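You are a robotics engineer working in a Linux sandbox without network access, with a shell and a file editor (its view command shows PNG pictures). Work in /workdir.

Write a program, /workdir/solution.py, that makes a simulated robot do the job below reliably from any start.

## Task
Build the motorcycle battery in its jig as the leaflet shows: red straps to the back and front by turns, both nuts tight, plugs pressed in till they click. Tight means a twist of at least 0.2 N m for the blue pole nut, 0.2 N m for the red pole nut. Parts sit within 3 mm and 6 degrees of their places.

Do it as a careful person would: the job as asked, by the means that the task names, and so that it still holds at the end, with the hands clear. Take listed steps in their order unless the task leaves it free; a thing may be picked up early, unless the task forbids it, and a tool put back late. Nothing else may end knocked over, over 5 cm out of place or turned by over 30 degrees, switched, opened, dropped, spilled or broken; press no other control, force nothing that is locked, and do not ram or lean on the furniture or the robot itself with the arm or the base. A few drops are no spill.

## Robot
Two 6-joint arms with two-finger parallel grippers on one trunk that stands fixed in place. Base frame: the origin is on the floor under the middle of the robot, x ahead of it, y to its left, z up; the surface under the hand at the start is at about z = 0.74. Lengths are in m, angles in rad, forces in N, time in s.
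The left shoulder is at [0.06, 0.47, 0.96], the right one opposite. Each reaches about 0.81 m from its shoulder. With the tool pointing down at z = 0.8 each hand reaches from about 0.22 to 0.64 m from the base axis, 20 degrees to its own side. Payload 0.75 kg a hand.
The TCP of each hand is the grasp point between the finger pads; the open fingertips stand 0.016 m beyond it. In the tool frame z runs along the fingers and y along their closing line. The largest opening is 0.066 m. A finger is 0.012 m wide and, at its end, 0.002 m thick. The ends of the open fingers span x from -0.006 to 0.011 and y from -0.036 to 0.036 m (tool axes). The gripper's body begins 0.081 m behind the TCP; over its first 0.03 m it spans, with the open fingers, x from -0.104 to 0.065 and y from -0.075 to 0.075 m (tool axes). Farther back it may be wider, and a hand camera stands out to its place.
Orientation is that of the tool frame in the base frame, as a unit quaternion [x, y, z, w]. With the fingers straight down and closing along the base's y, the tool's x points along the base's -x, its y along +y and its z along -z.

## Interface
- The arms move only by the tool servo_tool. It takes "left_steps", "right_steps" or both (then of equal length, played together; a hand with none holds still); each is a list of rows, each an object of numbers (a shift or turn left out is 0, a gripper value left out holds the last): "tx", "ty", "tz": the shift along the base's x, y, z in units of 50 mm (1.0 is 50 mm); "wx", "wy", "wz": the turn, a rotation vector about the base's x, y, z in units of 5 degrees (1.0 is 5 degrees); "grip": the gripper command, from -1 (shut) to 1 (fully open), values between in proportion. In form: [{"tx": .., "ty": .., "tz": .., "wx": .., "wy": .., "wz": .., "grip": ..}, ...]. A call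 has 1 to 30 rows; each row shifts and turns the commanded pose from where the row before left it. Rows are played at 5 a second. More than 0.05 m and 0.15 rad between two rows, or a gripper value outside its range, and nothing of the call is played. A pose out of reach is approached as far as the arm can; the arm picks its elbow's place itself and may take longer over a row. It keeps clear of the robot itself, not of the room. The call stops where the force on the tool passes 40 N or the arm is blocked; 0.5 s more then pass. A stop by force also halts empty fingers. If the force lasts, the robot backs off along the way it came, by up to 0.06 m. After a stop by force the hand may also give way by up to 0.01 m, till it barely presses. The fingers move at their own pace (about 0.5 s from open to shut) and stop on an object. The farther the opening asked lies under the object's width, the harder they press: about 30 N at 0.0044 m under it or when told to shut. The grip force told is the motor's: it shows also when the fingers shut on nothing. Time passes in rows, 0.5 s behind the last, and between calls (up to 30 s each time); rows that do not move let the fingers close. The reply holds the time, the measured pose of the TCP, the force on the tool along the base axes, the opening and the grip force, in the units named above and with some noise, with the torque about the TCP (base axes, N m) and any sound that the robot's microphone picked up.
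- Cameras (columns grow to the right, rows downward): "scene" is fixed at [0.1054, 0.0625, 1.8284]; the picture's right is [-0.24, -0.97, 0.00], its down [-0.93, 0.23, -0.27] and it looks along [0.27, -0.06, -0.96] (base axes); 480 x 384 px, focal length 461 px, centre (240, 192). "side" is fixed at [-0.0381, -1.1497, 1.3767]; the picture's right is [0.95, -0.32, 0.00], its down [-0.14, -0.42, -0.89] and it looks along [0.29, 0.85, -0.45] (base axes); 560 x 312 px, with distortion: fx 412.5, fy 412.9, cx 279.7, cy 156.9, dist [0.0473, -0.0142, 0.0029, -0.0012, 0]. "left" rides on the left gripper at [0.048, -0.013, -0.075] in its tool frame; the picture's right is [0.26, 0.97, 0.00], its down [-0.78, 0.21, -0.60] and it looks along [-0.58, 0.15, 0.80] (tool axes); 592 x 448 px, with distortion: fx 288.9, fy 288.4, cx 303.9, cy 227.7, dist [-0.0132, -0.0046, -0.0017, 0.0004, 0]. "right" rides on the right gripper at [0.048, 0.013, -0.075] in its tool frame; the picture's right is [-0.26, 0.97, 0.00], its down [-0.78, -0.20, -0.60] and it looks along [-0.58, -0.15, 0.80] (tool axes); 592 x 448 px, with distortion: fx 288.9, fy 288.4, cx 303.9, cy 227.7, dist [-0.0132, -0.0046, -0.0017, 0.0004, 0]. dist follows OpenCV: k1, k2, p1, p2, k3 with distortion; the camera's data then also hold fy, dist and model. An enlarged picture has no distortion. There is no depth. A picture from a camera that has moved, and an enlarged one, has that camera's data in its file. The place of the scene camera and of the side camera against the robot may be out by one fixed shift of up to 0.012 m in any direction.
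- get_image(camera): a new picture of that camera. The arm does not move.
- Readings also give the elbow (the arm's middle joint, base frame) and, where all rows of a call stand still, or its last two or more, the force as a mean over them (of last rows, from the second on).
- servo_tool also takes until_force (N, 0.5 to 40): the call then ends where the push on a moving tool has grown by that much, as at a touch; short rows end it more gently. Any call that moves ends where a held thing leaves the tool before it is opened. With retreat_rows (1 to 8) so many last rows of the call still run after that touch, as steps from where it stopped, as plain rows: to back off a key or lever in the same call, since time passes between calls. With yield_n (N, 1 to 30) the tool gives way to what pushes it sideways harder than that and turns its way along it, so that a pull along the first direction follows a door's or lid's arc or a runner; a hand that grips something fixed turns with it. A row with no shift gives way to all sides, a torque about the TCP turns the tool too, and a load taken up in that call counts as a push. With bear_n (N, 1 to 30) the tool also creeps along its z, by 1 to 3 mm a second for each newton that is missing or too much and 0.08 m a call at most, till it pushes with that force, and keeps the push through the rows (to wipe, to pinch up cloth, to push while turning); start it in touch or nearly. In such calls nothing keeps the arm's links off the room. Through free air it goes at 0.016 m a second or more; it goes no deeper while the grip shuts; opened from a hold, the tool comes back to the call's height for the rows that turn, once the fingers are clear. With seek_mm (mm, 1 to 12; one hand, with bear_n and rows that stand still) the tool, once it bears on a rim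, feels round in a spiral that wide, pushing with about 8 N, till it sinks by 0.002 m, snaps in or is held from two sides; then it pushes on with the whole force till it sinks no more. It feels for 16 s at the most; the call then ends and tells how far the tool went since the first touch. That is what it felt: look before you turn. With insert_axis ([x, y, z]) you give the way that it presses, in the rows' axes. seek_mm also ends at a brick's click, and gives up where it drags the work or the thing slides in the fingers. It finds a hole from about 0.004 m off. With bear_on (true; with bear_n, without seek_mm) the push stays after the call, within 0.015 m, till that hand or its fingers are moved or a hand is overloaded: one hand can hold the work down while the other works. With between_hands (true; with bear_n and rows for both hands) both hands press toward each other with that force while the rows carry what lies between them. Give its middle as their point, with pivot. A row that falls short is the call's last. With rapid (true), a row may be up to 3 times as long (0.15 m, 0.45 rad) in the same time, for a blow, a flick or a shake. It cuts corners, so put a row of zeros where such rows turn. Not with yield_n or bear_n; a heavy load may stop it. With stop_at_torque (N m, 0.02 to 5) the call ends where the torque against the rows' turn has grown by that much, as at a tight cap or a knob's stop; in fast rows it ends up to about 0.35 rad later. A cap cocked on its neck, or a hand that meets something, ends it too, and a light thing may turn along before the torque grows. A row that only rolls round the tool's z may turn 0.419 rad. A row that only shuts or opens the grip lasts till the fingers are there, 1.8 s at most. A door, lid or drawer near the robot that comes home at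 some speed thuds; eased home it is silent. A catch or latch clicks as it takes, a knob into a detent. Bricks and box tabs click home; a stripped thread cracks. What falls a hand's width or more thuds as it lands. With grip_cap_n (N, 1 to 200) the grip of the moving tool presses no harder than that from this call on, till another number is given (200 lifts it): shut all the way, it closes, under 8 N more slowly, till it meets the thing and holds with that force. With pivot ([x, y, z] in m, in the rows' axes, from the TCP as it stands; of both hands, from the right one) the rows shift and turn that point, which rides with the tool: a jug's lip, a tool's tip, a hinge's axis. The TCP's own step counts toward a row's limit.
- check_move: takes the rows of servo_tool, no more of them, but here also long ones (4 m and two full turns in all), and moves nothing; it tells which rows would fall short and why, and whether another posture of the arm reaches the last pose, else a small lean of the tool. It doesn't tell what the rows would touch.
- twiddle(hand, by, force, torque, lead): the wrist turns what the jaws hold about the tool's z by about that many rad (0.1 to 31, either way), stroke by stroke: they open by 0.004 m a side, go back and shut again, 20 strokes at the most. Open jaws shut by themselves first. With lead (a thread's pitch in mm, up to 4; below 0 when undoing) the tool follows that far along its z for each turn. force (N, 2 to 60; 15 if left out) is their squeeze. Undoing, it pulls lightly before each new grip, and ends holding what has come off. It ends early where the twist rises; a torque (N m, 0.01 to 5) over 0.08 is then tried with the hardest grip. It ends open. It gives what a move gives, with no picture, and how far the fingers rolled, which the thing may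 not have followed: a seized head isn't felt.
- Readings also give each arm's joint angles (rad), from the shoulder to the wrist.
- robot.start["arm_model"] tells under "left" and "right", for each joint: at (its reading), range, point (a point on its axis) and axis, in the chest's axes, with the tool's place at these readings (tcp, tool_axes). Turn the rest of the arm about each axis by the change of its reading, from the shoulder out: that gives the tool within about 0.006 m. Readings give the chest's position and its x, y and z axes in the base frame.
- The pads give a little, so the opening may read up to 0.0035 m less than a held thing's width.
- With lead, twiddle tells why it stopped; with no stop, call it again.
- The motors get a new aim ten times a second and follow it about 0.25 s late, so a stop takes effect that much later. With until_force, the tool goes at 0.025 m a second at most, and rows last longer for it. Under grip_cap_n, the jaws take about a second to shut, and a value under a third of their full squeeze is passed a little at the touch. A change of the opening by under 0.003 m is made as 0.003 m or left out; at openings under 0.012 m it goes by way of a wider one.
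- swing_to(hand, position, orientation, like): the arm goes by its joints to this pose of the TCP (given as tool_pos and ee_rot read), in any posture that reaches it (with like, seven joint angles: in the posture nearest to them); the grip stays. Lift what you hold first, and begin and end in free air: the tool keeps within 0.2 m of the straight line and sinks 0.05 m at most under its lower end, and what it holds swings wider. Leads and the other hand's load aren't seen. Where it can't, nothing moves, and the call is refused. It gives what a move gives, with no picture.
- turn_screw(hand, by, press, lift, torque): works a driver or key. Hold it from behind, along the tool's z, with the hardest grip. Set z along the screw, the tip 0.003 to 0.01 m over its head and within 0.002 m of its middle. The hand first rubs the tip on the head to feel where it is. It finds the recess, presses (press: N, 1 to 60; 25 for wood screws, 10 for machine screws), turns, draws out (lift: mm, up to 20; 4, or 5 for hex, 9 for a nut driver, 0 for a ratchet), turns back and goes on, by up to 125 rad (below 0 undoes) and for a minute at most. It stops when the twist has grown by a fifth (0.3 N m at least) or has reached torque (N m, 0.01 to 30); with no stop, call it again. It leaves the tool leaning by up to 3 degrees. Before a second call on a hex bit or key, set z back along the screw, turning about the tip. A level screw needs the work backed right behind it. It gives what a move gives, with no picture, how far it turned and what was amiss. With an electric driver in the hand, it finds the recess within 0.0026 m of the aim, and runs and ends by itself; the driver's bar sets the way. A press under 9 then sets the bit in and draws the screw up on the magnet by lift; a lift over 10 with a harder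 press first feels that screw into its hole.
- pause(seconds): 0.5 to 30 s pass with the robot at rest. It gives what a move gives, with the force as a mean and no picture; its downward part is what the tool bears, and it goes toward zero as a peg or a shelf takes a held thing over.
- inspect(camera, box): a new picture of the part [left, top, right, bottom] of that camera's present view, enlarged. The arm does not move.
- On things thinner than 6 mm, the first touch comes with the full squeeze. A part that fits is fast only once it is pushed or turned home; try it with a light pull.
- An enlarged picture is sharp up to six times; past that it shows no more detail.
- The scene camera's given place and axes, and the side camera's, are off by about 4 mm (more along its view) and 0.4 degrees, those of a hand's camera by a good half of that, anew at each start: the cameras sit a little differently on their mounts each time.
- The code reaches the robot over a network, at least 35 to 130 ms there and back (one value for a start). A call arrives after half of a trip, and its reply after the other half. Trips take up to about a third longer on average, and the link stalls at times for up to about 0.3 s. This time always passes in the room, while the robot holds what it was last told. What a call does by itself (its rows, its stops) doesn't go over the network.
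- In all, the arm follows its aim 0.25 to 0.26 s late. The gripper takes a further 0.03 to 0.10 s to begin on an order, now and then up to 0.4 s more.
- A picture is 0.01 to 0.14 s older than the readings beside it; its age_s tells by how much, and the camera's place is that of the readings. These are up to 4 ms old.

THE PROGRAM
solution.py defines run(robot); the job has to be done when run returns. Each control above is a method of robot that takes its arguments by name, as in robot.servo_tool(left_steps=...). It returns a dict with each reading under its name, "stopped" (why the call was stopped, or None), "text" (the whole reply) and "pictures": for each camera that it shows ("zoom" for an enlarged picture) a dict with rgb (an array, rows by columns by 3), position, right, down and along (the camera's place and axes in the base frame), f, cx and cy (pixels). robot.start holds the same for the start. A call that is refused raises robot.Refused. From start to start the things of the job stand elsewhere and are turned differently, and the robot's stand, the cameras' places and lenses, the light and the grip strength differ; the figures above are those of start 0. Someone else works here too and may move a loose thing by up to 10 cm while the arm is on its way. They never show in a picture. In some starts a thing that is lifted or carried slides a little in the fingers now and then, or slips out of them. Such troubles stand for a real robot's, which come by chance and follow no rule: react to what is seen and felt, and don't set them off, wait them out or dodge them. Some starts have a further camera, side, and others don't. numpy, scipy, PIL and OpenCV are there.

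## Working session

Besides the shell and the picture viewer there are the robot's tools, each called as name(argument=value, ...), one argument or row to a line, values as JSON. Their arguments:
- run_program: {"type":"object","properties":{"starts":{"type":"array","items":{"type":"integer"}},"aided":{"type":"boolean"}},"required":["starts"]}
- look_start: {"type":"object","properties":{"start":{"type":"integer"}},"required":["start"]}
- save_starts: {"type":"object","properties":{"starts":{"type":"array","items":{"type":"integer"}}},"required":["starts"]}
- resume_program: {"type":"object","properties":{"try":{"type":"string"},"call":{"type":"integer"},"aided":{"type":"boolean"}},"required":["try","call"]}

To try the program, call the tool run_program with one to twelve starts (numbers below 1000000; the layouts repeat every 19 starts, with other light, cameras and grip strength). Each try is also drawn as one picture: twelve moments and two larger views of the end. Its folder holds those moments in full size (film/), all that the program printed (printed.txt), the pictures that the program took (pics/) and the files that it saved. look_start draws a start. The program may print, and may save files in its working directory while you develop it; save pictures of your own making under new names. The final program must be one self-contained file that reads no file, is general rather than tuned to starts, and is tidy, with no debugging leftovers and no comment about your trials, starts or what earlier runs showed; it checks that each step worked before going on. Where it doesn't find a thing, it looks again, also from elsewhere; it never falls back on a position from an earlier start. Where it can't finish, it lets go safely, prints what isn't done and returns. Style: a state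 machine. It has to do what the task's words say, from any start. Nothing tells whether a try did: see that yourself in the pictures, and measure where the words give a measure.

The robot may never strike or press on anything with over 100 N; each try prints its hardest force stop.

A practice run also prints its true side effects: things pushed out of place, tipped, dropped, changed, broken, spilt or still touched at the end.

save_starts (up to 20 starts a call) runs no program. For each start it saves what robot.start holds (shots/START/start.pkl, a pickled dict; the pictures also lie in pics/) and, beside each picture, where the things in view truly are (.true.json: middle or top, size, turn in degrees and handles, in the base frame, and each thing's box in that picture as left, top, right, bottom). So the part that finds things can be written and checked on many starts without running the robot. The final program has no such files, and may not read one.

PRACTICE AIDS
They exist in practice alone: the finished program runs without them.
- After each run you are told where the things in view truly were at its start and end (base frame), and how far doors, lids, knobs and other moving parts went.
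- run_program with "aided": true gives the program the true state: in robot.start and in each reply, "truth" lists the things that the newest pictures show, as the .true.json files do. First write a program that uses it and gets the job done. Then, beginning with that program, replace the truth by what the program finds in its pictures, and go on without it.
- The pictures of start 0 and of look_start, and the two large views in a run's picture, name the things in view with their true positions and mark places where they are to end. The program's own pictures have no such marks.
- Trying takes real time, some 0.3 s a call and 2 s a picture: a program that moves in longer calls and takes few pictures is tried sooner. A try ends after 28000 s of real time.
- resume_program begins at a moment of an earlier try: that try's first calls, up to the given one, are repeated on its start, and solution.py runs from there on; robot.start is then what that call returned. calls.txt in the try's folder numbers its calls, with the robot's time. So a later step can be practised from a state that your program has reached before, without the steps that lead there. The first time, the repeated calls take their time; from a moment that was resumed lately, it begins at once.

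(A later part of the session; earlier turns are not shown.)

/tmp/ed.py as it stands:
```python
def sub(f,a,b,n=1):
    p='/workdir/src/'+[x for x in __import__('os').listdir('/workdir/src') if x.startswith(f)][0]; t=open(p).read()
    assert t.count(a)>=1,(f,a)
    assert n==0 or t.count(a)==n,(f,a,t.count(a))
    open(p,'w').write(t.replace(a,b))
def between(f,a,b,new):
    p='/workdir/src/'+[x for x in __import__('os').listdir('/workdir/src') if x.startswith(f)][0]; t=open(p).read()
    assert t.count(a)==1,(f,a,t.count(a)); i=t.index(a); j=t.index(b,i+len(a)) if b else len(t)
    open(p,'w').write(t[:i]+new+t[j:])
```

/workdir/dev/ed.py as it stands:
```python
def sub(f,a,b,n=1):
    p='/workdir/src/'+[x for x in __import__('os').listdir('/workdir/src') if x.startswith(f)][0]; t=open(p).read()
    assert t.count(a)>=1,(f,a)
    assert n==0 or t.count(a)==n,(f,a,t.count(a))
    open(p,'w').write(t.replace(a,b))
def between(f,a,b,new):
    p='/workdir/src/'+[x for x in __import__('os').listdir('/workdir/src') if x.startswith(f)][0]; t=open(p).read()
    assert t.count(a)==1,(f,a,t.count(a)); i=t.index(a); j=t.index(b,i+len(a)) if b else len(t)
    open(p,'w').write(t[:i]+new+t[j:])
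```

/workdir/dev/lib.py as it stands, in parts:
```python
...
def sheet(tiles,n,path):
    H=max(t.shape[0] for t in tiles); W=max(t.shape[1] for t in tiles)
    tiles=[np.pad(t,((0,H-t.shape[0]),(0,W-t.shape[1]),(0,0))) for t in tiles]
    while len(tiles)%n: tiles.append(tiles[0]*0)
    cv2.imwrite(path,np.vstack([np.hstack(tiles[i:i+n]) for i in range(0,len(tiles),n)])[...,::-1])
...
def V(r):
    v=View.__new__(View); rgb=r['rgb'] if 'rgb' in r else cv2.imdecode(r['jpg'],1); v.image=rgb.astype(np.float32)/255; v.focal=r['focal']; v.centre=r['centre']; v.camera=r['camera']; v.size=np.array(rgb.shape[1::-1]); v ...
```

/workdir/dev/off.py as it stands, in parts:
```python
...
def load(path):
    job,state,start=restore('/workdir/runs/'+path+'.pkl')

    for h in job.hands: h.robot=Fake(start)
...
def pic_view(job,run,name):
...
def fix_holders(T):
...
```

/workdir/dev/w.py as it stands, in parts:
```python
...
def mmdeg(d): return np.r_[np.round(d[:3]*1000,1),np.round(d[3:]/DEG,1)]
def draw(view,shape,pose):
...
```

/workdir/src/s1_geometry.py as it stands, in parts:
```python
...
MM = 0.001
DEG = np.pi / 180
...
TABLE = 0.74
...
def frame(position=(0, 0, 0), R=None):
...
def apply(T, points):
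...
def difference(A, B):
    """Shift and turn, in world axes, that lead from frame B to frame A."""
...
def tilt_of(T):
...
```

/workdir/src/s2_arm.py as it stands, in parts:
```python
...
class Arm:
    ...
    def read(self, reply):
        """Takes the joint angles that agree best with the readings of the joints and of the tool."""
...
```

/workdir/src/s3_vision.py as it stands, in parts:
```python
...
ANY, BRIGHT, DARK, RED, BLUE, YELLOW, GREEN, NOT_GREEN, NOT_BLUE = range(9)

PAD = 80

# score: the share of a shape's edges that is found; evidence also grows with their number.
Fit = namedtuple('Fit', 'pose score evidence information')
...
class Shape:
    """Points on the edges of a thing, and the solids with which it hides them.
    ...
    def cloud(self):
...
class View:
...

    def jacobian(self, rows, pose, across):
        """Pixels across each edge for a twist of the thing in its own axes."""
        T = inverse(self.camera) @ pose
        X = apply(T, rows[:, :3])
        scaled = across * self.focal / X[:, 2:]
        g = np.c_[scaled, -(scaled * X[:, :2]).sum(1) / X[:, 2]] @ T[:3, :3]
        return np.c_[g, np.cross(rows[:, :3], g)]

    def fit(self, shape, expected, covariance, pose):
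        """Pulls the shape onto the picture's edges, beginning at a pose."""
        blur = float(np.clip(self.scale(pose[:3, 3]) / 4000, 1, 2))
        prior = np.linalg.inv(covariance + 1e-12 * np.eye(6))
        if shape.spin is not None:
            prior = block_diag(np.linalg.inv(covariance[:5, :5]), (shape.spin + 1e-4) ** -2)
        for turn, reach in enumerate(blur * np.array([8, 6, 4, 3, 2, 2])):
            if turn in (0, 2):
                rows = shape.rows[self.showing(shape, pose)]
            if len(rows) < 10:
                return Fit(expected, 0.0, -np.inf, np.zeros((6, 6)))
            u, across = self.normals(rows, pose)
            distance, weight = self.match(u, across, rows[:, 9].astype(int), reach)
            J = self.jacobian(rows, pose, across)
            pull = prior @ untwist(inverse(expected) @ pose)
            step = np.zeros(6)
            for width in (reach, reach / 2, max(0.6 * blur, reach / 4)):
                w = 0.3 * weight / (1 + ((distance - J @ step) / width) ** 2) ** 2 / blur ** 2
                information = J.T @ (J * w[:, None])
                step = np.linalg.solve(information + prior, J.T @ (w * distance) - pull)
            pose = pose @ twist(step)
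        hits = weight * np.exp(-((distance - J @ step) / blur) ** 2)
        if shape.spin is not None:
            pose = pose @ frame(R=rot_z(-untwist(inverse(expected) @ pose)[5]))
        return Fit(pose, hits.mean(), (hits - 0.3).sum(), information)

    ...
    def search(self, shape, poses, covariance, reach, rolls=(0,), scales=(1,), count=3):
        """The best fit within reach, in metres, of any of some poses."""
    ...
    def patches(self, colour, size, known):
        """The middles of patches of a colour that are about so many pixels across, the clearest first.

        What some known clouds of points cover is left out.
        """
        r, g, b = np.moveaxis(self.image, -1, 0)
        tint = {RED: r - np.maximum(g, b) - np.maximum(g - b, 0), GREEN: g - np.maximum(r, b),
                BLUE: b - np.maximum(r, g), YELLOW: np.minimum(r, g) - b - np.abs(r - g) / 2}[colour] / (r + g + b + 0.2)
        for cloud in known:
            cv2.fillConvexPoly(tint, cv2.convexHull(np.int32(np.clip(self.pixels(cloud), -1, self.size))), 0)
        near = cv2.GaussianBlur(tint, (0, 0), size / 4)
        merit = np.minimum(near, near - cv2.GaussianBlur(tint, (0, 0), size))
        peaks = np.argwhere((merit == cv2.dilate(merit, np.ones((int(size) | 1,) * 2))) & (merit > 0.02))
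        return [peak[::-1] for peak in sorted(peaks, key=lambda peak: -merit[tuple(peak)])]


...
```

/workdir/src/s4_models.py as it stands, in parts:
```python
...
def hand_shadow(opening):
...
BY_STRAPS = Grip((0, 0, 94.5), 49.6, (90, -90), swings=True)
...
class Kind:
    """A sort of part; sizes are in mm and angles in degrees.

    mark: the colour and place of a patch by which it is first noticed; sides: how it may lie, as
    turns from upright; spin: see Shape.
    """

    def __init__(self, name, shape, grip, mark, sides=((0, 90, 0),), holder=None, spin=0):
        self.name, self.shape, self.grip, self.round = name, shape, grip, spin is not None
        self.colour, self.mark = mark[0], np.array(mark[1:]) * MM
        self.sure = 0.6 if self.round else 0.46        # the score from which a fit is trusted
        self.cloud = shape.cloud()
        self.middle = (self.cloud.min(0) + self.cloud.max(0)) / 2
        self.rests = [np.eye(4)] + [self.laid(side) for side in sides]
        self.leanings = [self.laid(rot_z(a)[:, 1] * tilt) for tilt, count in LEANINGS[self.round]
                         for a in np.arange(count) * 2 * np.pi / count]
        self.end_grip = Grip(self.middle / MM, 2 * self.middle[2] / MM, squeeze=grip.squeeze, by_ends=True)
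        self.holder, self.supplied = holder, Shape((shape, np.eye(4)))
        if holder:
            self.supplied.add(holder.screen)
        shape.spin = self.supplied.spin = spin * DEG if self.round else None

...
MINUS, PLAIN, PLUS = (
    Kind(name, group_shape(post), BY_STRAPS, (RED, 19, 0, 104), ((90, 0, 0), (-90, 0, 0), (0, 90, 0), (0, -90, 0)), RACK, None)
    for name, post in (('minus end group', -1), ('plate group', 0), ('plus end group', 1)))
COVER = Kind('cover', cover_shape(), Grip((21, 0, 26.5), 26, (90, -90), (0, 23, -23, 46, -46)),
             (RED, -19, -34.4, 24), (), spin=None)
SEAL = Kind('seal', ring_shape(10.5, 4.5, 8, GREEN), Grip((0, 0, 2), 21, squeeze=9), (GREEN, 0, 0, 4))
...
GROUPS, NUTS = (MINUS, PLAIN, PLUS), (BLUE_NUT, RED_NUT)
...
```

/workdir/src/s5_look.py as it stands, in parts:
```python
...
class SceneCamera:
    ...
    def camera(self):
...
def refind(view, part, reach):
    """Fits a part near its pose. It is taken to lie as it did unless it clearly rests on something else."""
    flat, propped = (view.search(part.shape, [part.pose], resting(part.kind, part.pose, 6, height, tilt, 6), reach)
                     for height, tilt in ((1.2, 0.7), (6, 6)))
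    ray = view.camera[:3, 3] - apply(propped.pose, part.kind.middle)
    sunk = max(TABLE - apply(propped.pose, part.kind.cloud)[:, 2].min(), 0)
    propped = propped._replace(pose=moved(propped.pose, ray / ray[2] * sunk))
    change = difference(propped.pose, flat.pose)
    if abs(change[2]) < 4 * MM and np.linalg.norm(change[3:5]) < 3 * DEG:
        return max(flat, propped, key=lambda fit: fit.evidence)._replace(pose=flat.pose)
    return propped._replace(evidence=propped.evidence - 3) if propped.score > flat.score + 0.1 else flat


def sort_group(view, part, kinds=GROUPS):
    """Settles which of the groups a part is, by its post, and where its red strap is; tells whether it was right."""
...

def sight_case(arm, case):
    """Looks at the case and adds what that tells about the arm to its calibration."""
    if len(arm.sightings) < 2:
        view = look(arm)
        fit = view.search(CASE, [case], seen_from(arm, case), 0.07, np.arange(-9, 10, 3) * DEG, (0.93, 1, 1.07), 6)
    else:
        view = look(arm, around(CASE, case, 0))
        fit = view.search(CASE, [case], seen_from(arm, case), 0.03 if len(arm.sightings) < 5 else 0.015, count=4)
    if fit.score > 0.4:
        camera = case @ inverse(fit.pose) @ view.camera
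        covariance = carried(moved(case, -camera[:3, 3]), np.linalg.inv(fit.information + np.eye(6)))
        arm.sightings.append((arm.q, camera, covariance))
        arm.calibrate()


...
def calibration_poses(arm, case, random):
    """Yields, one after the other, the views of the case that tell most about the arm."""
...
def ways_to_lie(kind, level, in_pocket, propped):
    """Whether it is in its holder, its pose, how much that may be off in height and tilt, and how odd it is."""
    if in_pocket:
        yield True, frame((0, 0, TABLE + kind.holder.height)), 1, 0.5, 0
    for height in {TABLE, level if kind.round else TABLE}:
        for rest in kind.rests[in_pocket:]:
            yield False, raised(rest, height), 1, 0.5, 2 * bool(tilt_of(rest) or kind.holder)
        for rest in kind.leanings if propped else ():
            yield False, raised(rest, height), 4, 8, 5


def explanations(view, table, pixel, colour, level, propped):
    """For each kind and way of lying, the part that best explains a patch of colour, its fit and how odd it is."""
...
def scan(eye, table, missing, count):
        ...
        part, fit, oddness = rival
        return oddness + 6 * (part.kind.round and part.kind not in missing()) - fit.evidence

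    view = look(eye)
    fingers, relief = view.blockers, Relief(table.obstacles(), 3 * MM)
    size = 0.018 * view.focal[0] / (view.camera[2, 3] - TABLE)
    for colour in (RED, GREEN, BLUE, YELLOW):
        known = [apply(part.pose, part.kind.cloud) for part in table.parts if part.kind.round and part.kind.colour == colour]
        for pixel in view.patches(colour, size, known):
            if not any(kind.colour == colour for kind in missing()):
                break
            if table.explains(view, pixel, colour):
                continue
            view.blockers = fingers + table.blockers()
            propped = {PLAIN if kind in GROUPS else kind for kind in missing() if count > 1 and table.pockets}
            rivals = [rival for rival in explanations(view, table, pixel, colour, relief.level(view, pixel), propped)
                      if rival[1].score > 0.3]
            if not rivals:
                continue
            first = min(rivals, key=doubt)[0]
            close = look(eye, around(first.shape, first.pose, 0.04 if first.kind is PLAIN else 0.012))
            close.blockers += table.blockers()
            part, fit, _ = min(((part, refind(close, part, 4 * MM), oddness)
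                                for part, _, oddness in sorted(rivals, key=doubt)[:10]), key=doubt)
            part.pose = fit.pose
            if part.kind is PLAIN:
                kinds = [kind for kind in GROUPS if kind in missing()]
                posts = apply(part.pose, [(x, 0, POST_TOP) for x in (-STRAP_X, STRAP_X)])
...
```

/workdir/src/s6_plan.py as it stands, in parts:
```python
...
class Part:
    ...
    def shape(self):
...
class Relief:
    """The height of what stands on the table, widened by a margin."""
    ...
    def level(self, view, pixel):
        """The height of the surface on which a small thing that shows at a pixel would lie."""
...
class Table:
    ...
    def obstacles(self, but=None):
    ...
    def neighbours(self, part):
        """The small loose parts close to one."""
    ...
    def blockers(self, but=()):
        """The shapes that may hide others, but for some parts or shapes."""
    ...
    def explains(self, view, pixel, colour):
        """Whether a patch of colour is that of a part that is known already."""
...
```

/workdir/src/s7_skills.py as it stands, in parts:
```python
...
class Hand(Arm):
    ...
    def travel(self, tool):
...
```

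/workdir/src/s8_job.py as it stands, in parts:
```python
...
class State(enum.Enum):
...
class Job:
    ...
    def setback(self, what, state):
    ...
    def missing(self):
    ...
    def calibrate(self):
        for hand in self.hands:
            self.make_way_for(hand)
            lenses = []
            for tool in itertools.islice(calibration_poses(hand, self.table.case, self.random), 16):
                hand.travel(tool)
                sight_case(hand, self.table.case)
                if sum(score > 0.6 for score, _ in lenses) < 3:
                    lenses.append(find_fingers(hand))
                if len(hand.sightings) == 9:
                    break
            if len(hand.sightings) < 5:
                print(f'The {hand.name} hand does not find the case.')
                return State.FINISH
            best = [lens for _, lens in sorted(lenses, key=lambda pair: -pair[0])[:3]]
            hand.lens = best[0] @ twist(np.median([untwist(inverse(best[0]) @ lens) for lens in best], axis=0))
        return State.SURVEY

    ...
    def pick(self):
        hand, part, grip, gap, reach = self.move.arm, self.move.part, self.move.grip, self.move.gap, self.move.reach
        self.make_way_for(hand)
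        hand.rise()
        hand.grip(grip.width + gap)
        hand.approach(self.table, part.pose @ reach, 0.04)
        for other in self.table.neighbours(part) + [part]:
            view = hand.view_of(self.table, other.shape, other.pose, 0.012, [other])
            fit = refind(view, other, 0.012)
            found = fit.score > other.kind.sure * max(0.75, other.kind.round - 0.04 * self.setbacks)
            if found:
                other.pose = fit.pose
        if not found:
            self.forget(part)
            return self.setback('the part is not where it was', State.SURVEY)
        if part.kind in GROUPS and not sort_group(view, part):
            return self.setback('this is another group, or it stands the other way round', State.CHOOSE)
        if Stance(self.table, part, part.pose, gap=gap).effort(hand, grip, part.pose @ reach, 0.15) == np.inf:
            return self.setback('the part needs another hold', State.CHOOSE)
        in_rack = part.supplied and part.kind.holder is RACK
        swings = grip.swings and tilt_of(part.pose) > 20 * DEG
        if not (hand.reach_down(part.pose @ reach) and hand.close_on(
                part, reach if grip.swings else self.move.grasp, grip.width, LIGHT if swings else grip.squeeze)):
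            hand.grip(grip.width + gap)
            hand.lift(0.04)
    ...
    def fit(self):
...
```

```bash
cd /workdir; cp -r src src_old7; cat > /tmp/e1.py <<'EOF'
exec(open('/workdir/dev/ed.py').read())
sub('s3',"""        hits = weight * np.exp(-((distance - J @ step) / blur) ** 2)
""","""        hits = (weight * np.exp(-((distance - J @ step) / blur) ** 2))[~self.washed_out(u, across)]
""")
sub('s3',"return Fit(pose, hits.mean(), (hits - 0.3).sum(), information)","return Fit(pose, hits.sum() / max(len(hits), len(rows) / 2), (hits - 0.3).sum(), information)")
sub('s3',"""    def jacobian(self, rows, pose, across):
""","""    def washed_out(self, u, across):
        \"\"\"Whether the picture is overexposed on both sides of each point, so that no edge can show there.\"\"\"
        at = np.float32(u[:, None] + across[:, None] * np.array([[-1.5], [1.5]]))
        return (cv2.remap(self.image, at, None, cv2.INTER_LINEAR).mean(-1) > 0.95).all(1)

    def jacobian(self, rows, pose, across):
""")
sub('s5',"def sight_case(arm, case):\n    \"\"\"Looks at the case and adds what that tells about the arm to its calibration.\"\"\"",
 "def sight_case(arm, case, enough):\n    \"\"\"Looks at the case and, if it scores enough, adds what that tells about the arm to its calibration.\"\"\"")
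sub('s5',"    if fit.score > 0.4:\n        camera = case","    if fit.score > enough:\n        camera = case")
sub('s8',"""            for tool in itertools.islice(calibration_poses(hand, self.table.case, self.random), 16):
                hand.travel(tool)
                sight_case(hand, self.table.case)
""","""            for count, tool in zip(range(24), calibration_poses(hand, self.table.case, self.random)):
                hand.travel(tool)
                misses = count - len(hand.sightings)
                sight_case(hand, self.table.case, max(0.27, 0.4 - 0.02 * misses))
""")
sub('s4',"self.sure = 0.6 if self.round else 0.46        # the score from which a fit is trusted","self.sure = 0.46 if grip is BY_STRAPS else 0.6      # the score from which a fit is trusted")
sub('s8',"found = fit.score > other.kind.sure * max(0.75, other.kind.round - 0.04 * self.setbacks)","found = fit.score > other.kind.sure * max(0.75, (other.kind not in GROUPS) - 0.04 * self.setbacks)")
EOF
python3 /tmp/e1.py; cat dev/lib.py; grep -h "pick cover\|scan cover\|check cover" runs/03[1-4]*/log.txt | awk '{print $3,$5}' | sort | uniq -c | awk '{printf "%s:%s x%s; ", $2,$3,$1}'
```

```text
"""dev: loads the sources into this namespace"""
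import glob,pickle,json,sys,time,os
for _f in sorted(glob.glob('/workdir/src/s[0-9]*.py')): exec(compile(open(_f).read(),_f,'exec'))
np.set_printoptions(precision=4,suppress=True,linewidth=200)
class Fake:
    def __init__(s,start): s.start=start
def start_of(n): return pickle.load(open(f'/workdir/shots/{n}/start.pkl','rb'))
def draw(view,shape,pose,im=None,colour=(255,0,255),k=1):
    if im is None:
        im=np.uint8(view.image*255)
        if k!=1: im=cv2.resize(im,None,fx=k,fy=k,interpolation=cv2.INTER_CUBIC)
    rows=shape.rows[view.showing(shape,pose)]
    for p in view.pixels(apply(pose,rows[:,:3])): cv2.circle(im,tuple(np.int32(np.round(((p+.5)*k-.5)*16))),16,colour,-1,cv2.LINE_AA,4)
    return im
def sheet(tiles,n,path):
    H=max(t.shape[0] for t in tiles); W=max(t.shape[1] for t in tiles)
    tiles=[np.pad(t,((0,H-t.shape[0]),(0,W-t.shape[1]),(0,0))) for t in tiles]
    while len(tiles)%n: tiles.append(tiles[0]*0)
    cv2.imwrite(path,np.vstack([np.hstack(tiles[i:i+n]) for i in range(0,len(tiles),n)])[...,::-1])
def refine(build,p,free,items,reaches=(6,4,3,2,2),sig=0.003,quiet=False):
    "items: [view,pose,expected,covariance]; poses are updated in place"
    p=dict(p); p0=dict(p)
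    for reach in reaches:
        sh=build(p); Hs=np.eye(len(free))/sig**2; gs=Hs@np.array([p0[k]-p[k] for k in free]); keep=[]; tot=[]
        alts=[build({**p,k:p[k]+1e-5}) for k in free]
        for it in items:
            v,T,T0,C=it[:4]; ok=v.showing(sh,T); E=sh.rows[ok]
            if len(E)<10: keep.append(None); continue
            u,n=v.normals(E,T); d,w=v.match(u,n,E[:,9].astype(int),reach); J=v.jacobian(E,T,n)
            Jp=np.array([((a.rows[ok,:3]-E[:,:3])*J[:,:3]).sum(1)/1e-5 for a in alts]).T
            ww=0.3*w/(1+(d/(reach*0.6))**2)**2; P=np.linalg.inv(C)
            A=np.linalg.inv(J.T@(J*ww[:,None])+P); B=J.T@(Jp*ww[:,None]); a=J.T@(ww*d)-P@untwist(inverse(T0)@T)
            Hs+=Jp.T@(Jp*ww[:,None])-B.T@A@B; gs+=Jp.T@(ww*d)-B.T@A@a; keep.append((A,B,a)); tot.append(np.mean(w*np.exp(-d**2)))
        x=np.linalg.solve(Hs,gs)
        for k,dx in zip(free,x): p[k]+=dx
        for it,kk in zip(items,keep):
            if kk: it[1]=it[1]@twist(kk[0]@(kk[2]-kk[1]@x))
    if not quiet: print('score %.2f'%np.mean(tot),' '.join('%s=%.2f(%.2f)'%(k,p[k]*1000,s*1000) for k,s in zip(free,np.sqrt(np.diag(np.linalg.inv(Hs))))))
    return p
LAY={0:(.39,0),1:(.39,.1),2:(.39,.05),3:(.44,0),4:(.44,.15),5:(.39,0),6:(.39,.05),7:(.39,.1),8:(.54,.1),9:(.44,.05),10:(.39,.1),11:(.44,0),12:(.44,0),13:(.44,0),14:(.49,.1),15:(.39,-.1),16:(.49,0),17:(.44,.1),18:(.44,.05)}
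def true_case(n): X,Y=LAY[n%19]; return frame((X+.02,.04+Y,TABLE))
def V(r):
    v=View.__new__(View); rgb=r['rgb'] if 'rgb' in r else cv2.imdecode(r['jpg'],1); v.image=rgb.astype(np.float32)/255; v.focal=r['focal']; v.centre=r['centre']; v.camera=r['camera']; v.size=np.array(rgb.shape[1::-1]); v.blockers=[]; v.known_slopes={}; return v
check:0.28 x1; check:0.59 x1; check:0.63 x1; check:0.69 x1; check:0.71 x1; check:0.72 x1; check:0.75 x2; check:0.77 x1; check:0.78 x2; check:0.79 x1; check:0.80 x2; check:0.83 x1; check:0.84 x3; check:0.85 x2; check:0.86 x1; check:0.89 x1; check:0.90 x2; check:0.91 x1; check:0.94 x1; check:0.95 x1; pick:0.07 x1; pick:0.08 x1; pick:0.17 x1; pick:0.22 x1; pick:0.26 x1; pick:0.31 x1; pick:0.48 x1; pick:0.52 x2; pick:0.53 x1; pick:0.63 x1; pick:0.64 x1; pick:0.70 x1; pick:0.71 x1; pick:0.76 x3; pick:0.78 x1; pick:0.80 x6; pick:0.81 x6; pick:0.82 x3; pick:0.83 x11; pick:0.84 x4; pick:0.85 x9; pick:0.86 x8; pick:0.87 x8; pick:0.88 x11; pick:0.89 x2; pick:0.90 x2; pick:0.91 x4; pick:0.92 x2; pick:0.93 x8; pick:0.96 x1; pick:0.97 x1; scan:0.44 x1; scan:0.45 x1; scan:0.50 x3; scan:0.51 x4; scan:0.52 x8; scan:0.53 x4; scan:0.54 x3; scan:0.55 x2; scan:0.56 x4; scan:0.57 x3; scan:0.58 x6; scan:0.59 x5; scan:0.60 x2; scan:0.61 x4; scan:0.62 x9; scan:0.63 x2; scan:0.64 x2; scan:0.65 x2; scan:0.67 x1; scan:0.70 x2; scan:0.71 x1; scan:0.72 x1; scan:0.73 x2; scan:0.75 x1; scan:0.76 x1; scan:0.78 x2; scan:0.79 x2; scan:0.80 x2; scan:0.81 x5; scan:0.82 x9; scan:0.83 x5; scan:0.84 x9; scan:0.85 x4; scan:0.86 x3; scan:0.87 x9; scan:0.88 x9; scan:0.89 x18; scan:0.90 x10; scan:0.91 x8; scan:0.92 x12; scan:0.93 x10; scan:0.94 x4; scan:0.95 x2; scan:0.96 x5; 
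```

```bash
cd /workdir; grep -H "pick cover 0\.[456]" runs/0[23]*/log.txt | cut -c1-200; grep -H "check cover 0\.[2456]" runs/03*/log.txt | cut -c1-200
```

```text
runs/031_start16/log.txt:# 293 pick cover 0.63 55 [ 0.   0.6  0.1  0.  -0.3  0.1] true [0.375, 0.124, 0.758] tilt 0 off [6. 1. 0.]
runs/031_start16/log.txt:# 294 pick cover 0.64 55 [ 0.1  0.6  0.1 -0.  -0.5  0.1] true [0.375, 0.124, 0.758] tilt 0 off [6. 1. 0.]
runs/033_start40/log.txt:# 141 pick cover 0.48 29 [-1.7 -0.4  2.   0.1 -0.  -1.6] true [0.469, -0.145, 0.758] tilt 0 off [ 4. -0.  2.]
runs/033_start40/log.txt:# 142 pick cover 0.52 36 [-1.7 -1.2  2.7 -0.3 -0.2 -1.8] true [0.469, -0.145, 0.758] tilt 0 off [ 4. -1.  3.]
runs/034_start49/log.txt:# 127 pick cover 0.52 42 [  5.3 -13.4   2.1  -0.3  -0.1   0. ] true [0.565, -0.213, 0.758] tilt 0 off [-23.  29.  -0.]
runs/034_start49/log.txt:# 128 pick cover 0.53 44 [  5.  -13.1   2.3  -0.4   0.    0. ] true [0.565, -0.213, 0.758] tilt 0 off [-23.  29.  -0.]
runs/032_start21/log.txt:# 129 check cover 0.63 58 [-1.1  1.6  1.8 -1.   0.3 -0.1] true [0.41, 0.091, 0.86] tilt 0 off [-4.  4.  1.]
runs/033_start40/log.txt:# 145 check cover 0.59 48 [-0.7  1.6  1.5 -0.6  0.   0.2] true [0.409, 0.091, 0.86] tilt 0 off [4. 0. 0.]
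runs/033_start43/log.txt:# 113 check cover 0.69 62 [-1.   1.  -0.  -0.1  0.2 -0.1] true [0.409, 0.041, 0.86] tilt 0 off [ 3. -5. -1.]
runs/034_start49/log.txt:# 132 check cover 0.28 -3 [ 1.  -0.2 15.1 -0.6  2.6 -0.6] true [0.462, 0.089, 0.882] tilt 26 off [  3. -58.  -8.]
```

```bash
cd /workdir; cat > /tmp/t1.py <<'EOF'
exec(open('/workdir/dev/off.py').read())
tiles=[]
for run,tags in (('033_start40',('141','145')),('034_start49',('127',)),('031_start16',('293',))):
    R=pickle.load(open(f'runs/{run}/data.pkl','rb'))['rec']
    for r in R:
        if r['tag'][:3] in tags:
            v=V(r); 
            if r['tool'] is not None: v.blockers=[(hand_shadow(r['opening']),r['tool'],1.2*MM)]
            out=[]
            for k in range(-3,4):
                p=Part(COVER,r['expected']@frame((0,k*0.023,0)))
                f=refind(v,p,0.012); out.append((k,round(f.score,2),round(f.evidence)))
                if k==0: f0=f
            print(run,r['tag'],out)
            tiles.append(draw(v,COVER.shape,f0.pose))
sheet(tiles,2,'pics/s.png')
EOF
python3 /tmp/t1.py; grep "scan cover" runs/033_start40/log.txt | cut -c1-150
```

```text
033_start40 141 pick cover 0.48 29 [(-3, np.float64(0.43), 5), (-2, np.float64(0.35), 5), (-1, np.float64(0.51), 33), (0, np.float64(0.53), 37), (1, np.float64(0.52), 37), (2, np.float64(0.28), -4), (3, np.float64(0.22), -18)]
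033_start40 145 check cover 0.59 48 [(-3, np.float64(0.48), 14), (-2, np.float64(0.45), 19), (-1, np.float64(0.44), 22), (0, np.float64(0.6), 50), (1, np.float64(0.59), 49), (2, np.float64(0.33), 7), (3, np.float64(0.32), 3)]
034_start49 127 pick cover 0.52 42 [(-3, np.float64(0.49), 17), (-2, np.float64(0.41), 15), (-1, np.float64(0.48), 30), (0, np.float64(0.54), 45), (1, np.float64(0.57), 59), (2, np.float64(0.81), 116), (3, np.float64(0.81), 116)]
031_start16 293 pick cover 0.63 55 [(-3, np.float64(0.36), 13), (-2, np.float64(0.43), 25), (-1, np.float64(0.64), 56), (0, np.float64(0.64), 55), (1, np.float64(0.62), 53), (2, np.float64(0.43), 18), (3, np.float64(0.45), 15)]
# 061 scan cover 0.81 73 [-1.1 -1.   0.4 -0.1 -0.2 -0.1] true [0.497, -0.121, 0.758] tilt 0 off [ 4. -4.  0.]
# 062 scan cover 0.82 74 [-1.2 -1.1  0.8 -0.4 -0.4 -0.1] true [0.497, -0.121, 0.758] tilt 0 off [ 4. -4.  1.]
```

View /workdir/pics/s.png

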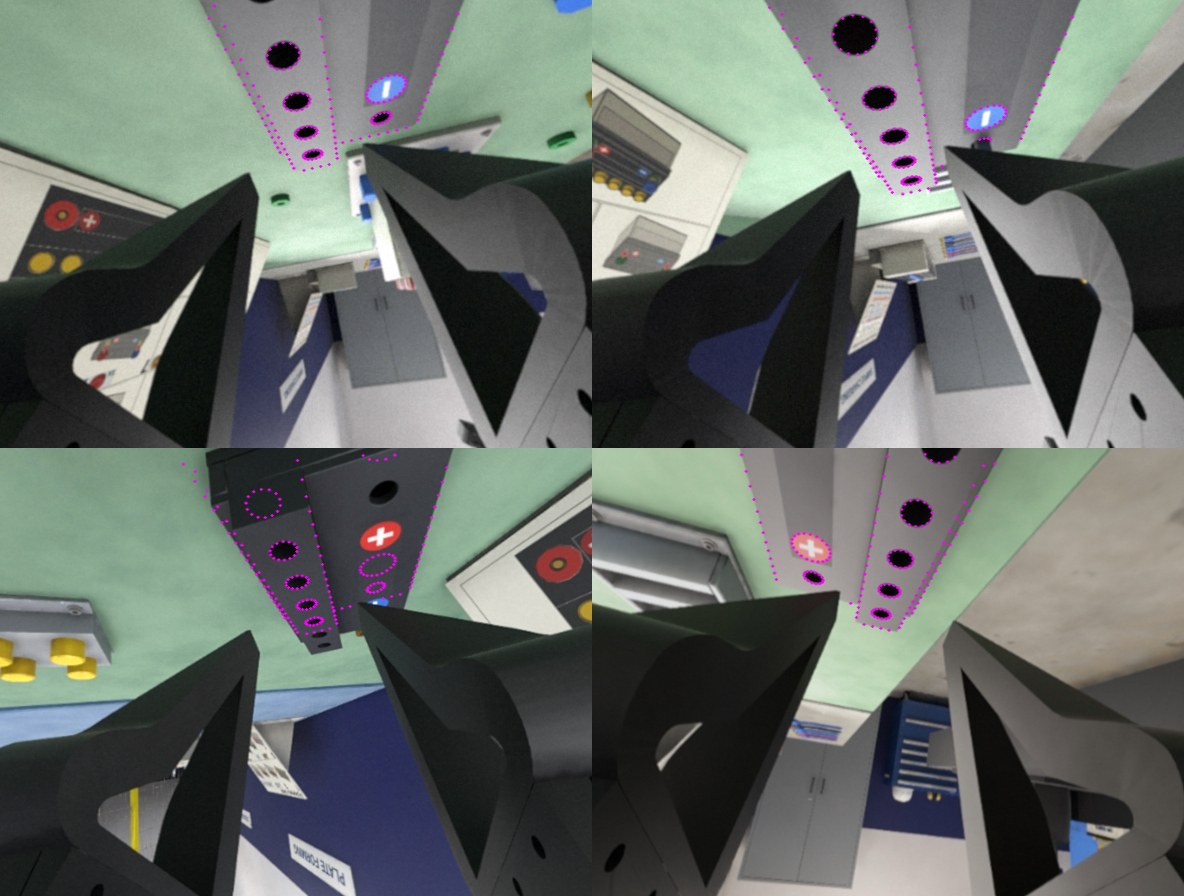

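```bash
cd /workdir; for r in runs/034_* runs/033_*; do grep -H "^# move\|^# lost\|DROP" $r/log.txt | grep -v "tilt 0 \|tilt 90 " | cut -c1-170; done | head -60
```

```text
runs/034_start46/log.txt:# DROP plate group [-0.08   0.014  0.128]
runs/034_start46/log.txt:# lost f100 [-0.128  0.093  0.009] tilt 90
runs/034_start46/log.txt:# move left lean 25 cost 2.1 True tilt 86   [0.4355 0.1792 0.7478] [0.5595 0.1508 0.7503]
runs/034_start46/log.txt:# DROP plate group [-0.107 -0.037  0.122]
runs/034_start46/log.txt:# lost f116 [-0.12  -0.097  0.009] tilt 90
runs/034_start46/log.txt:# move left lean 0 cost 1.7 False tilt 89   [0.4524 0.0961 0.7484] [0.4329 0.0623 0.7484]
runs/034_start46/log.txt:# DROP plate group [-0.104 -0.032  0.087]
runs/034_start46/log.txt:# lost f136 [-0.126 -0.11   0.009] tilt 90
runs/034_start46/log.txt:# move left lean 0 cost 0.9 False tilt 89   [0.4463 0.0788 0.7473] [0.4801 0.0593 0.7473]
runs/034_start46/log.txt:# move right lean -10 cost 11.6 False tilt 89   [0.4674 0.0688 0.7477] [ 0.404 -0.036  0.74 ]
runs/034_start46/log.txt:# move right lean -20 cost 11.9 False tilt 89   [0.4685 0.0667 0.7479] [ 0.404 -0.036  0.74 ]
runs/034_start46/log.txt:# move right lean 5 cost 11.9 False tilt 89   [0.4682 0.0661 0.7477] [ 0.404 -0.036  0.74 ]
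runs/034_start46/log.txt:# move right lean 25 cost 12.0 False tilt 89   [0.468  0.0695 0.7476] [ 0.404 -0.036  0.74 ]
runs/034_start46/log.txt:# lost f161 [-0.02   0.335  0.076] tilt 0
runs/034_start47/log.txt:# DROP minus end group [-0.104  0.262  0.135]
runs/034_start47/log.txt:# lost f105 [-0.146  0.249  0.07 ] tilt 0
runs/034_start47/log.txt:# DROP plate group [-0.016 -0.036  0.138]
runs/034_start47/log.txt:# lost f121 [-0.159  0.062  0.009] tilt 90
runs/034_start47/log.txt:# move left lean 0 cost 2.6 True tilt 89   [0.3528 0.1541 0.7487] [0.4622 0.0928 0.7503]
runs/034_start47/log.txt:# move left lean 0 cost 5.5 True tilt 88   [0.3532 0.1559 0.7474] [0.4622 0.0928 0.7503]
runs/034_start47/log.txt:# DROP cover [-0.029 -0.166  0.125]
runs/034_start47/log.txt:# lost f157 [ 0.029 -0.205  0.025] tilt 10
runs/034_start47/log.txt:# move right lean 14 cost 5.9 False tilt 9   [ 0.4913 -0.0863  0.7476] [0.332 0.024 0.74 ]
runs/034_start48/log.txt:# DROP minus end group [-0.05   0.259  0.048]
runs/034_start48/log.txt:# lost f94 [-0.013  0.269  0.076] tilt 0
runs/034_start48/log.txt:# DROP plate group [-0.083  0.367  0.048]
runs/034_start48/log.txt:# lost f123 [-0.146  0.375  0.033] tilt 90
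runs/034_start48/log.txt:# DROP cover [-0.061 -0.174  0.12 ]
runs/034_start48/log.txt:# lost f154 [-0.022 -0.192  0.018] tilt 0
runs/034_start49/log.txt:# DROP plate group [-0.041  0.036  0.167]
runs/034_start49/log.txt:# lost f94 [-0.115  0.094  0.013] tilt 95
runs/034_start49/log.txt:# move left lean 10 cost 0.9 True tilt 95   [0.409  0.113  0.7575] [0.464  0.0659 0.7505]
runs/034_start49/log.txt:# DROP plate group [-0.107  0.333  0.09 ]
runs/034_start49/log.txt:# lost f106 [-0.116  0.378  0.054] tilt 0
runs/034_start49/log.txt:# DROP plus end group [-0.078 -0.054  0.135]
runs/034_start49/log.txt:# lost f119 [-0.108 -0.035  0.07 ] tilt 0
runs/034_start50/log.txt:# DROP minus end group [-0.112  0.238  0.048]
runs/034_start50/log.txt:# lost f102 [-0.107  0.267  0.07 ] tilt 0
runs/034_start50/log.txt:# lost f108 [-0.199  0.173  0.009] tilt 90
runs/034_start50/log.txt:# move left lean 0 cost 2.7 True tilt 87   [0.3198 0.2047 0.7499] [0.4542 0.0922 0.7505]
runs/034_start50/log.txt:# lost f120 [-0.194  0.172  0.009] tilt 90
runs/034_start50/log.txt:# DROP plate group [-0.104 -0.028  0.094]
runs/034_start50/log.txt:# lost f136 [-0.103 -0.018  0.054] tilt 0
runs/034_start50/log.txt:# lost f145 [-0.094  0.25   0.009] tilt 90
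runs/034_start50/log.txt:# move left lean 0 cost 16.7 False tilt 89   [0.355  0.2269 0.7489] [0.355  0.3409 0.7489]
runs/034_start50/log.txt:# move left lean -40 cost 13.5 False tilt 89   [0.3564 0.3293 0.7487] [0.332 0.18  0.74 ]
runs/034_start50/log.txt:# DROP plate group [-0.098  0.234  0.095]
runs/034_start50/log.txt:# lost f158 [-0.092  0.341  0.009] tilt 90
runs/034_start50/log.txt:# move left lean 0 cost 15.8 False tilt 89   [0.3572 0.3172 0.7484] [0.3572 0.3562 0.7484]
runs/034_start50/log.txt:# lost f166 [-0.179  0.159  0.009] tilt 90
runs/034_start50/log.txt:# move left lean 0 cost 13.9 False tilt 89   [0.322  0.2038 0.7489] [0.332 0.18  0.74 ]
runs/034_start50/log.txt:# DROP cover [-0.05  -0.185  0.08 ]
runs/034_start50/log.txt:# lost f186 [-0.012 -0.199  0.018] tilt 0
runs/034_start50/log.txt:# move right lean -35 cost 3.1 True tilt 1   [ 0.4317 -0.1714  0.7347] [0.4541 0.0347 0.8409]
runs/034_start50/log.txt:# lost f201 [-0.017 -0.201  0.018] tilt 0
runs/034_start51/log.txt:# DROP minus end group [-0.109  0.238  0.049]
runs/034_start51/log.txt:# lost f88 [-0.119  0.258  0.07 ] tilt 0
runs/034_start51/log.txt:# DROP plate group [-0.104  0.01   0.126]
runs/034_start51/log.txt:# lost f102 [-0.1    0.023  0.054] tilt 0
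runs/034_start51/log.txt:# DROP plate group [-0.08   0.036  0.169]
```

```bash
cd /workdir; cat > /tmp/e2.py <<'EOF'
exec(open('/workdir/dev/ed.py').read())
sub('s4',"self.sure = 0.46 if grip is BY_STRAPS else 0.6      # the score from which a fit is trusted","self.sure = 0.6 if self.round else 0.46        # the score from which a fit is trusted")
sub('s4',"""    turns from upright; spin: see Shape.
    \"\"\"

    def __init__(self, name, shape, grip, mark, sides=((0, 90, 0),), holder=None, spin=0):
""","""    turns from upright; spin: see Shape; repeats: shifts along its y after which it looks much the same.
    \"\"\"

    def __init__(self, name, shape, grip, mark, sides=((0, 90, 0),), holder=None, spin=0, repeats=()):
""")
sub('s4',"""        self.cloud = shape.cloud()
        self.middle""","""        self.repeats = [frame((0, y * MM, 0)) for y in (0, *repeats)]
        self.cloud = shape.cloud()
        self.middle""")
sub('s4',"(RED, -19, -34.4, 24), (), spin=None)","(RED, -19, -34.4, 24), (), spin=None, repeats=(23, -23, 46, -46, 69, -69, 92, -92))")
sub('s5',"""    flat, propped = (view.search(part.shape, [part.pose], resting""","""    poses = [part.pose @ shift for shift in part.kind.repeats]
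    flat, propped = (view.search(part.shape, poses, resting""")
sub('s3',"""        \"\"\"The middles of patches of a colour that are about so many pixels across, the clearest first.
""","""        \"\"\"The middles and merits of patches of a colour that are about so many pixels across, the best first.
""")
sub('s3',"return [peak[::-1] for peak in sorted(peaks, key=lambda peak: -merit[tuple(peak)])]","return sorted(((peak[::-1], merit[tuple(peak)]) for peak in peaks), key=lambda patch: -patch[1])")
sub('s5',"""        for pixel in view.patches(colour, size, known):
            if not any(kind.colour == colour for kind in missing()):
                break
""","""        faint = 0
        for pixel, merit in view.patches(colour, size, known):
            if faint == 3 or not any(kind.colour == colour for kind in missing()):
                break
""")
sub('s5',"""            propped = {PLAIN if kind in GROUPS else kind for kind in missing() if count > 1 and table.pockets}
            rivals = [rival for rival in explanations(view, table, pixel, colour, relief.level(view, pixel), propped)
                      if rival[1].score > 0.3]
""","""            propped = {PLAIN if kind in GROUPS else kind for kind in missing()
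                       if count > 1 and merit > CLEAR and table.pockets}
            rivals = list(explanations(view, table, pixel, colour, relief.level(view, pixel), propped))
            faint += bool(rivals) and merit < CLEAR
            rivals = [rival for rival in rivals if rival[1].score > 0.3]
""")
sub('s3',"PAD = 80\n","PAD = 80\nCLEAR = 0.05        # the merit of a patch of colour that the light alone does not make\n")
sub('s5',"for height in {TABLE, level if kind.round else TABLE}:","for height in {TABLE, level}:")
sub('s8',"""        for other in self.table.neighbours(part) + [part]:
""","""        expected = part.pose
        for other in self.table.neighbours(part) + [part]:
""")
sub('s8',"""        if part.kind in GROUPS and not sort_group(view, part):
""","""        if np.linalg.norm((part.pose - expected)[:3, 3]) > 0.02:
            return self.setback('the part has been moved', State.CHOOSE)
        if part.kind in GROUPS and not sort_group(view, part):
""")
EOF
python3 /tmp/e2.py; cat > /tmp/t1.py <<'EOF'
exec(open('/workdir/dev/off.py').read())
for run in sorted(glob.glob('runs/03[1-4]*')):
    if not os.path.exists(run+'/data.pkl'): continue
    R=pickle.load(open(f'{run}/data.pkl','rb'))['rec']; last=None
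    for r in R:
        if 'pick cover' in r['tag']:
            if last is not None and (last==r['camera']).all(): continue
            last=r['camera']
            v=V(r); 
            if r['tool'] is not None: v.blockers=[(hand_shadow(r['opening']),r['tool'],1.2*MM)]
            f=refind(v,Part(COVER,r['expected']),0.012)
            print(run[5:],r['tag'],'-> %.2f %d'%(f.score,f.evidence),mmdeg(difference(f.pose,r['pose'])))
EOF
python3 /tmp/t1.py; grep "^# ==\|^# move\|SETBACK" runs/034_start49/log.txt | tail -22 | cut -c1-120; ls runs/034_start49/pics | tail -60 | tr '\n' ' '
```

```text
031_start14 674 pick cover 0.92 95 -> 0.93 97 [ 0. -0. -0.  0. -0. -0.]
031_start14 677 pick cover 0.85 139 -> 0.84 138 [ 0. -0. -0.  0.  0.  0.]
031_start14 680 pick cover 0.83 81 -> 0.83 81 [ 0. -0. -0.  0. -0. -0.]
031_start16 290 pick cover 0.80 91 -> 0.80 90 [ 0. -0. -0. -0. -0. -0.]
031_start16 293 pick cover 0.63 55 -> 0.64 55 [-0.  0.  0.  0.  0. -0.]
031_start17 375 pick cover 0.83 100 -> 0.83 101 [-0. -0.  0. -0.  0. -0.]
031_start17 378 pick cover 0.88 115 -> 0.88 116 [ 0. -0. -0.  0. -0. -0.]
031_start3 370 pick cover 0.83 87 -> 0.84 88 [ 0. -0.  0. -0. -0.  0.]
031_start4 384 pick cover 0.86 93 -> 0.87 94 [ 0. -0. -0. -0.  0.  0.]
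031_start8 412 pick cover 0.70 104 -> 0.71 105 [-0. -0.  0.  0.  0.  0.]
031_start8 415 pick cover 0.81 125 -> 0.81 124 [-0. -0.  0. -0. -0. -0.]
032_start21 122 pick cover 0.85 89 -> 0.87 92 [-0. -0. -0. -0.  0.  0.]
032_start21 125 pick cover 0.76 80 -> 0.78 84 [ 0. -0. -0. -0.  0.  0.]
032_start22 125 pick cover 0.85 84 -> 0.87 88 [ 0. -0. -0. -0. -0.  0.]
032_start23 132 pick cover 0.86 93 -> 0.87 94 [ 0. -0.  0. -0.  0. -0.]
032_start23 139 pick cover 0.93 106 -> 0.93 106 [ 0.  0.  0.  0. -0.  0.]
032_start25 177 pick cover 0.26 -7 -> 0.29 -1 [-9.8 46.5  0.9 -0.2 -0.5 -0.1]
032_start25 181 pick cover 0.86 99 -> 0.87 99 [-0.  0.  0.  0.  0. -0.]
032_start25 186 pick cover 0.88 100 -> 0.88 101 [ 0. -0. -0.  0. -0. -0.]
032_start27 149 pick cover 0.76 88 -> 0.76 89 [ 0.  0. -0.  0. -0.  0.]
032_start27 152 pick cover 0.91 104 -> 0.91 103 [ 0.  0. -0. -0. -0.  0.]
032_start29 149 pick cover 0.87 109 -> 0.87 109 [ 0.  0.  0.  0. -0.  0.]
032_start29 152 pick cover 0.84 107 -> 0.84 107 [-0.  0. -0.  0.  0. -0.]
032_start29 157 pick cover 0.83 114 -> 0.83 113 [ 0. -0. -0. -0. -0. -0.]
032_start36 172 pick cover 0.80 91 -> 0.80 91 [-0.  0. -0. -0. -0. -0.]
032_start36 179 pick cover 0.86 108 -> 0.88 111 [-0.  0.  0.  0.  0. -0.]
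033_start38 114 pick cover 0.88 98 -> 0.89 100 [ 0.  0. -0.  0. -0. -0.]
033_start39 108 pick cover 0.83 94 -> 0.83 94 [ 0. -0. -0. -0. -0. -0.]
033_start40 138 pick cover 0.86 87 -> 0.87 88 [-0. -0. -0. -0.  0. -0.]
033_start40 141 pick cover 0.48 29 -> 0.53 36 [-0. -0.  0. -0.  0. -0.]
033_start41 146 pick cover 0.83 77 -> 0.85 80 [-0.  0.  0.  0.  0.  0.]
033_start42 106 pick cover 0.82 87 -> 0.82 87 [ 0. -0. -0.  0.  0. -0.]
033_start43 109 pick cover 0.80 79 -> 0.81 80 [ 0. -0.  0. -0. -0. -0.]
033_start44 114 pick cover 0.81 85 -> 0.81 85 [ 0. -0. -0. -0. -0. -0.]
033_start45 121 pick cover 0.85 111 -> 0.86 111 [-0. -0.  0. -0. -0.  0.]
034_start46 185 pick cover 0.80 97 -> 0.80 97 [ 0. -0.  0. -0. -0. -0.]
034_start46 188 pick cover 0.87 113 -> 0.87 113 [-0.  0.  0.  0.  0. -0.]
034_start46 191 pick cover 0.86 101 -> 0.86 102 [ 0. -0.  0. -0.  0.  0.]
034_start47 155 pick cover 0.88 93 -> 0.89 95 [ 0. -0. -0. -0. -0.  0.]
034_start47 161 pick cover 0.89 95 -> 0.90 97 [-0. -0. -0. -0. -0.  0.]
034_start47 164 pick cover 0.92 100 -> 0.92 100 [ 0.  0. -0.  0. -0. -0.]
034_start48 142 pick cover 0.07 -41 -> 0.06 -38 [-5.2  5.9 -0.2  0.1  0.1  2. ]
034_start48 152 pick cover 0.82 98 -> 0.85 104 [-0.  0.  0.  0. -0. -0.]
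034_start48 160 pick cover 0.96 101 -> 0.97 102 [ 0. -0. -0. -0. -0.  0.]
034_start49 127 pick cover 0.52 42 -> 0.81 115 [ 26.8 -37.6  -0.2  -0.   -0.   -0. ]
034_start50 184 pick cover 0.93 151 -> 0.92 151 [ 0.  0. -0.  0. -0.  0.]
034_start50 199 pick cover 0.91 148 -> 0.93 155 [ 0.  0. -0.  0.  0.  0.]
034_start50 216 pick cover 0.91 150 -> 0.92 153 [ 0.  0. -0.  0. -0. -0.]
034_start51 271 pick cover 0.88 125 -> 0.89 127 [ 0. -0. -0. -0.  0. -0.]
034_start51 277 pick cover 0.85 97 -> 0.86 97 [ 0. -0.  0. -0.  0.  0.]
034_start53 341 pick cover 0.83 114 -> 0.83 114 [-0.  0.  0.  0.  0.  0.]
034_start53 364 pick cover 0.17 -28 -> 0.15 -30 [-0.3 -7.3 -1.3 -0.2  0.1 -0.8]
# == 320 PICK cover 832s cpu 171 233MB
# == 334 FIT cover 844s cpu 171 233MB
# == 348 CHECK cover 867s cpu 171 233MB
# SETBACK the part is not at its seat
# == 350 SURVEY cover 869s cpu 172 233MB
# == 368 CHOOSE cover 1149s cpu 263 235MB
# SETBACK no way to move the part
# == 368 SURVEY cover 1154s cpu 265 235MB
# == 383 CHOOSE cover 1299s cpu 324 238MB
# move left lean 0 cost 0.0 False tilt 0   [0.3134 0.065  0.7395] [0.548 0.276 0.74 ]
# == 383 PICK cover 1304s cpu 326 238MB
# == 395 SET_DOWN cover 1316s cpu 327 238MB
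# == 401 CHOOSE cover 1325s cpu 327 238MB
# SETBACK no way to move the part
# == 401 SURVEY cover 1335s cpu 332 238MB
# == 422 CHOOSE cover 1510s cpu 404 239MB
# SETBACK no way to move the part
# == 422 SURVEY cover 1517s cpu 409 239MB
# == 439 CHOOSE cover 1653s cpu 462 239MB
# SETBACK no way to move the part
# == 439 SURVEY cover 1657s cpu 465 239MB
# == 456 CHOOSE cover 1780s cpu 529 239MB
466_left.json 466_left.png 467_zoom.json 467_zoom.png 468_zoom.json 468_zoom.png 472_right.json 472_right.png 474_right.json 474_right.png 475_zoom.json 475_zoom.png 477_right.json 477_right.png 478_zoom.json 478_zoom.png 479_zoom.json 479_zoom.png 480_zoom.json 480_zoom.png 484_left.json 484_left.png 485_zoom.json 485_zoom.png 486_zoom.json 486_zoom.png 487_zoom.json 487_zoom.png 488_zoom.json 488_zoom.png 489_zoom.json 489_zoom.png 492_right.json 492_right.png 493_zoom.json 493_zoom.png 496_right.json 496_right.png 497_zoom.json 497_zoom.png 498_zoom.json 498_zoom.png 501_left.json 501_left.png 502_zoom.json 502_zoom.png 503_zoom.json 503_zoom.png 504_zoom.json 504_zoom.png 505_zoom.json 505_zoom.png 506_zoom.json 506_zoom.png 507_zoom.json 507_zoom.png 510_right.json 510_right.png 511_zoom.json 511_zoom.png 
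```

```bash
cd /workdir; cat > /tmp/t1.py <<'EOF'
exec(open('/workdir/dev/off.py').read())
job=load('034_start49/ck0350'); T=job.table; fix_holders(T)
names=sorted(os.path.basename(f)[:-4] for f in glob.glob('runs/034_start49/pics/*t.png') if 350<=int(os.path.basename(f)[:3])<=400)
tiles=[]
for n in names:
    v=pic_view(job,'034_start49',n); v.blockers+=T.blockers(); relief=Relief(T.obstacles(),3*MM)
    size=0.018*v.focal[0]/(v.camera[2,3]-TABLE); t0=time.time()
    known=[apply(p.pose,p.kind.cloud) for p in T.parts if p.kind.round and p.kind.colour==RED]
    best=None
    for px,m in v.patches(RED,size,known):
        if T.explains(v,px,RED) or m<CLEAR: continue
        ex=list(explanations(v,T,px,RED,relief.level(v,px),{COVER}))
        if not ex: continue
        p,f,o=max(ex,key=lambda e:e[1].evidence-e[2])
        print(n,px,'%.2f'%m,'level %.3f'%relief.level(v,px),p.kind.name,'%.2f %d'%(f.score,f.evidence),apply(p.pose,p.kind.middle),'tilt %d'%(tilt_of(p.pose)/DEG),'%.0f s'%(time.time()-t0))
        if best is None or f.evidence>best[1].evidence: best=p,f
    if best: tiles.append(draw(v,best[0].shape,best[0].pose))
sheet(tiles[:6],3,'pics/s.png')
EOF
python3 /tmp/t1.py
```

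```text
371_right [381  87] 0.14 level 0.740 cover 0.71 107 [ 0.5687 -0.2224  0.758 ] tilt 0 26 s
396_right [393 133] 0.13 level 0.740 red nut 0.58 28 [0.3876 0.3025 0.7489] tilt 132 33 s
396_right [367 129] 0.13 level 0.890 red nut 0.40 12 [0.4655 0.0296 0.902 ] tilt 90 50 s
397_right [367 128] 0.12 level 0.890 red nut 0.41 13 [0.4655 0.0299 0.902 ] tilt 90 17 s
397_right [393 132] 0.12 level 0.740 red nut 0.58 27 [0.3877 0.3011 0.7497] tilt 132 51 s
398_right [367 128] 0.13 level 0.890 cover 0.81 7 [ 0.4336 -0.0379  0.9547] tilt 47 18 s
398_right [393 132] 0.12 level 0.740 red nut 0.58 26 [0.3879 0.301  0.7493] tilt 132 52 s
```

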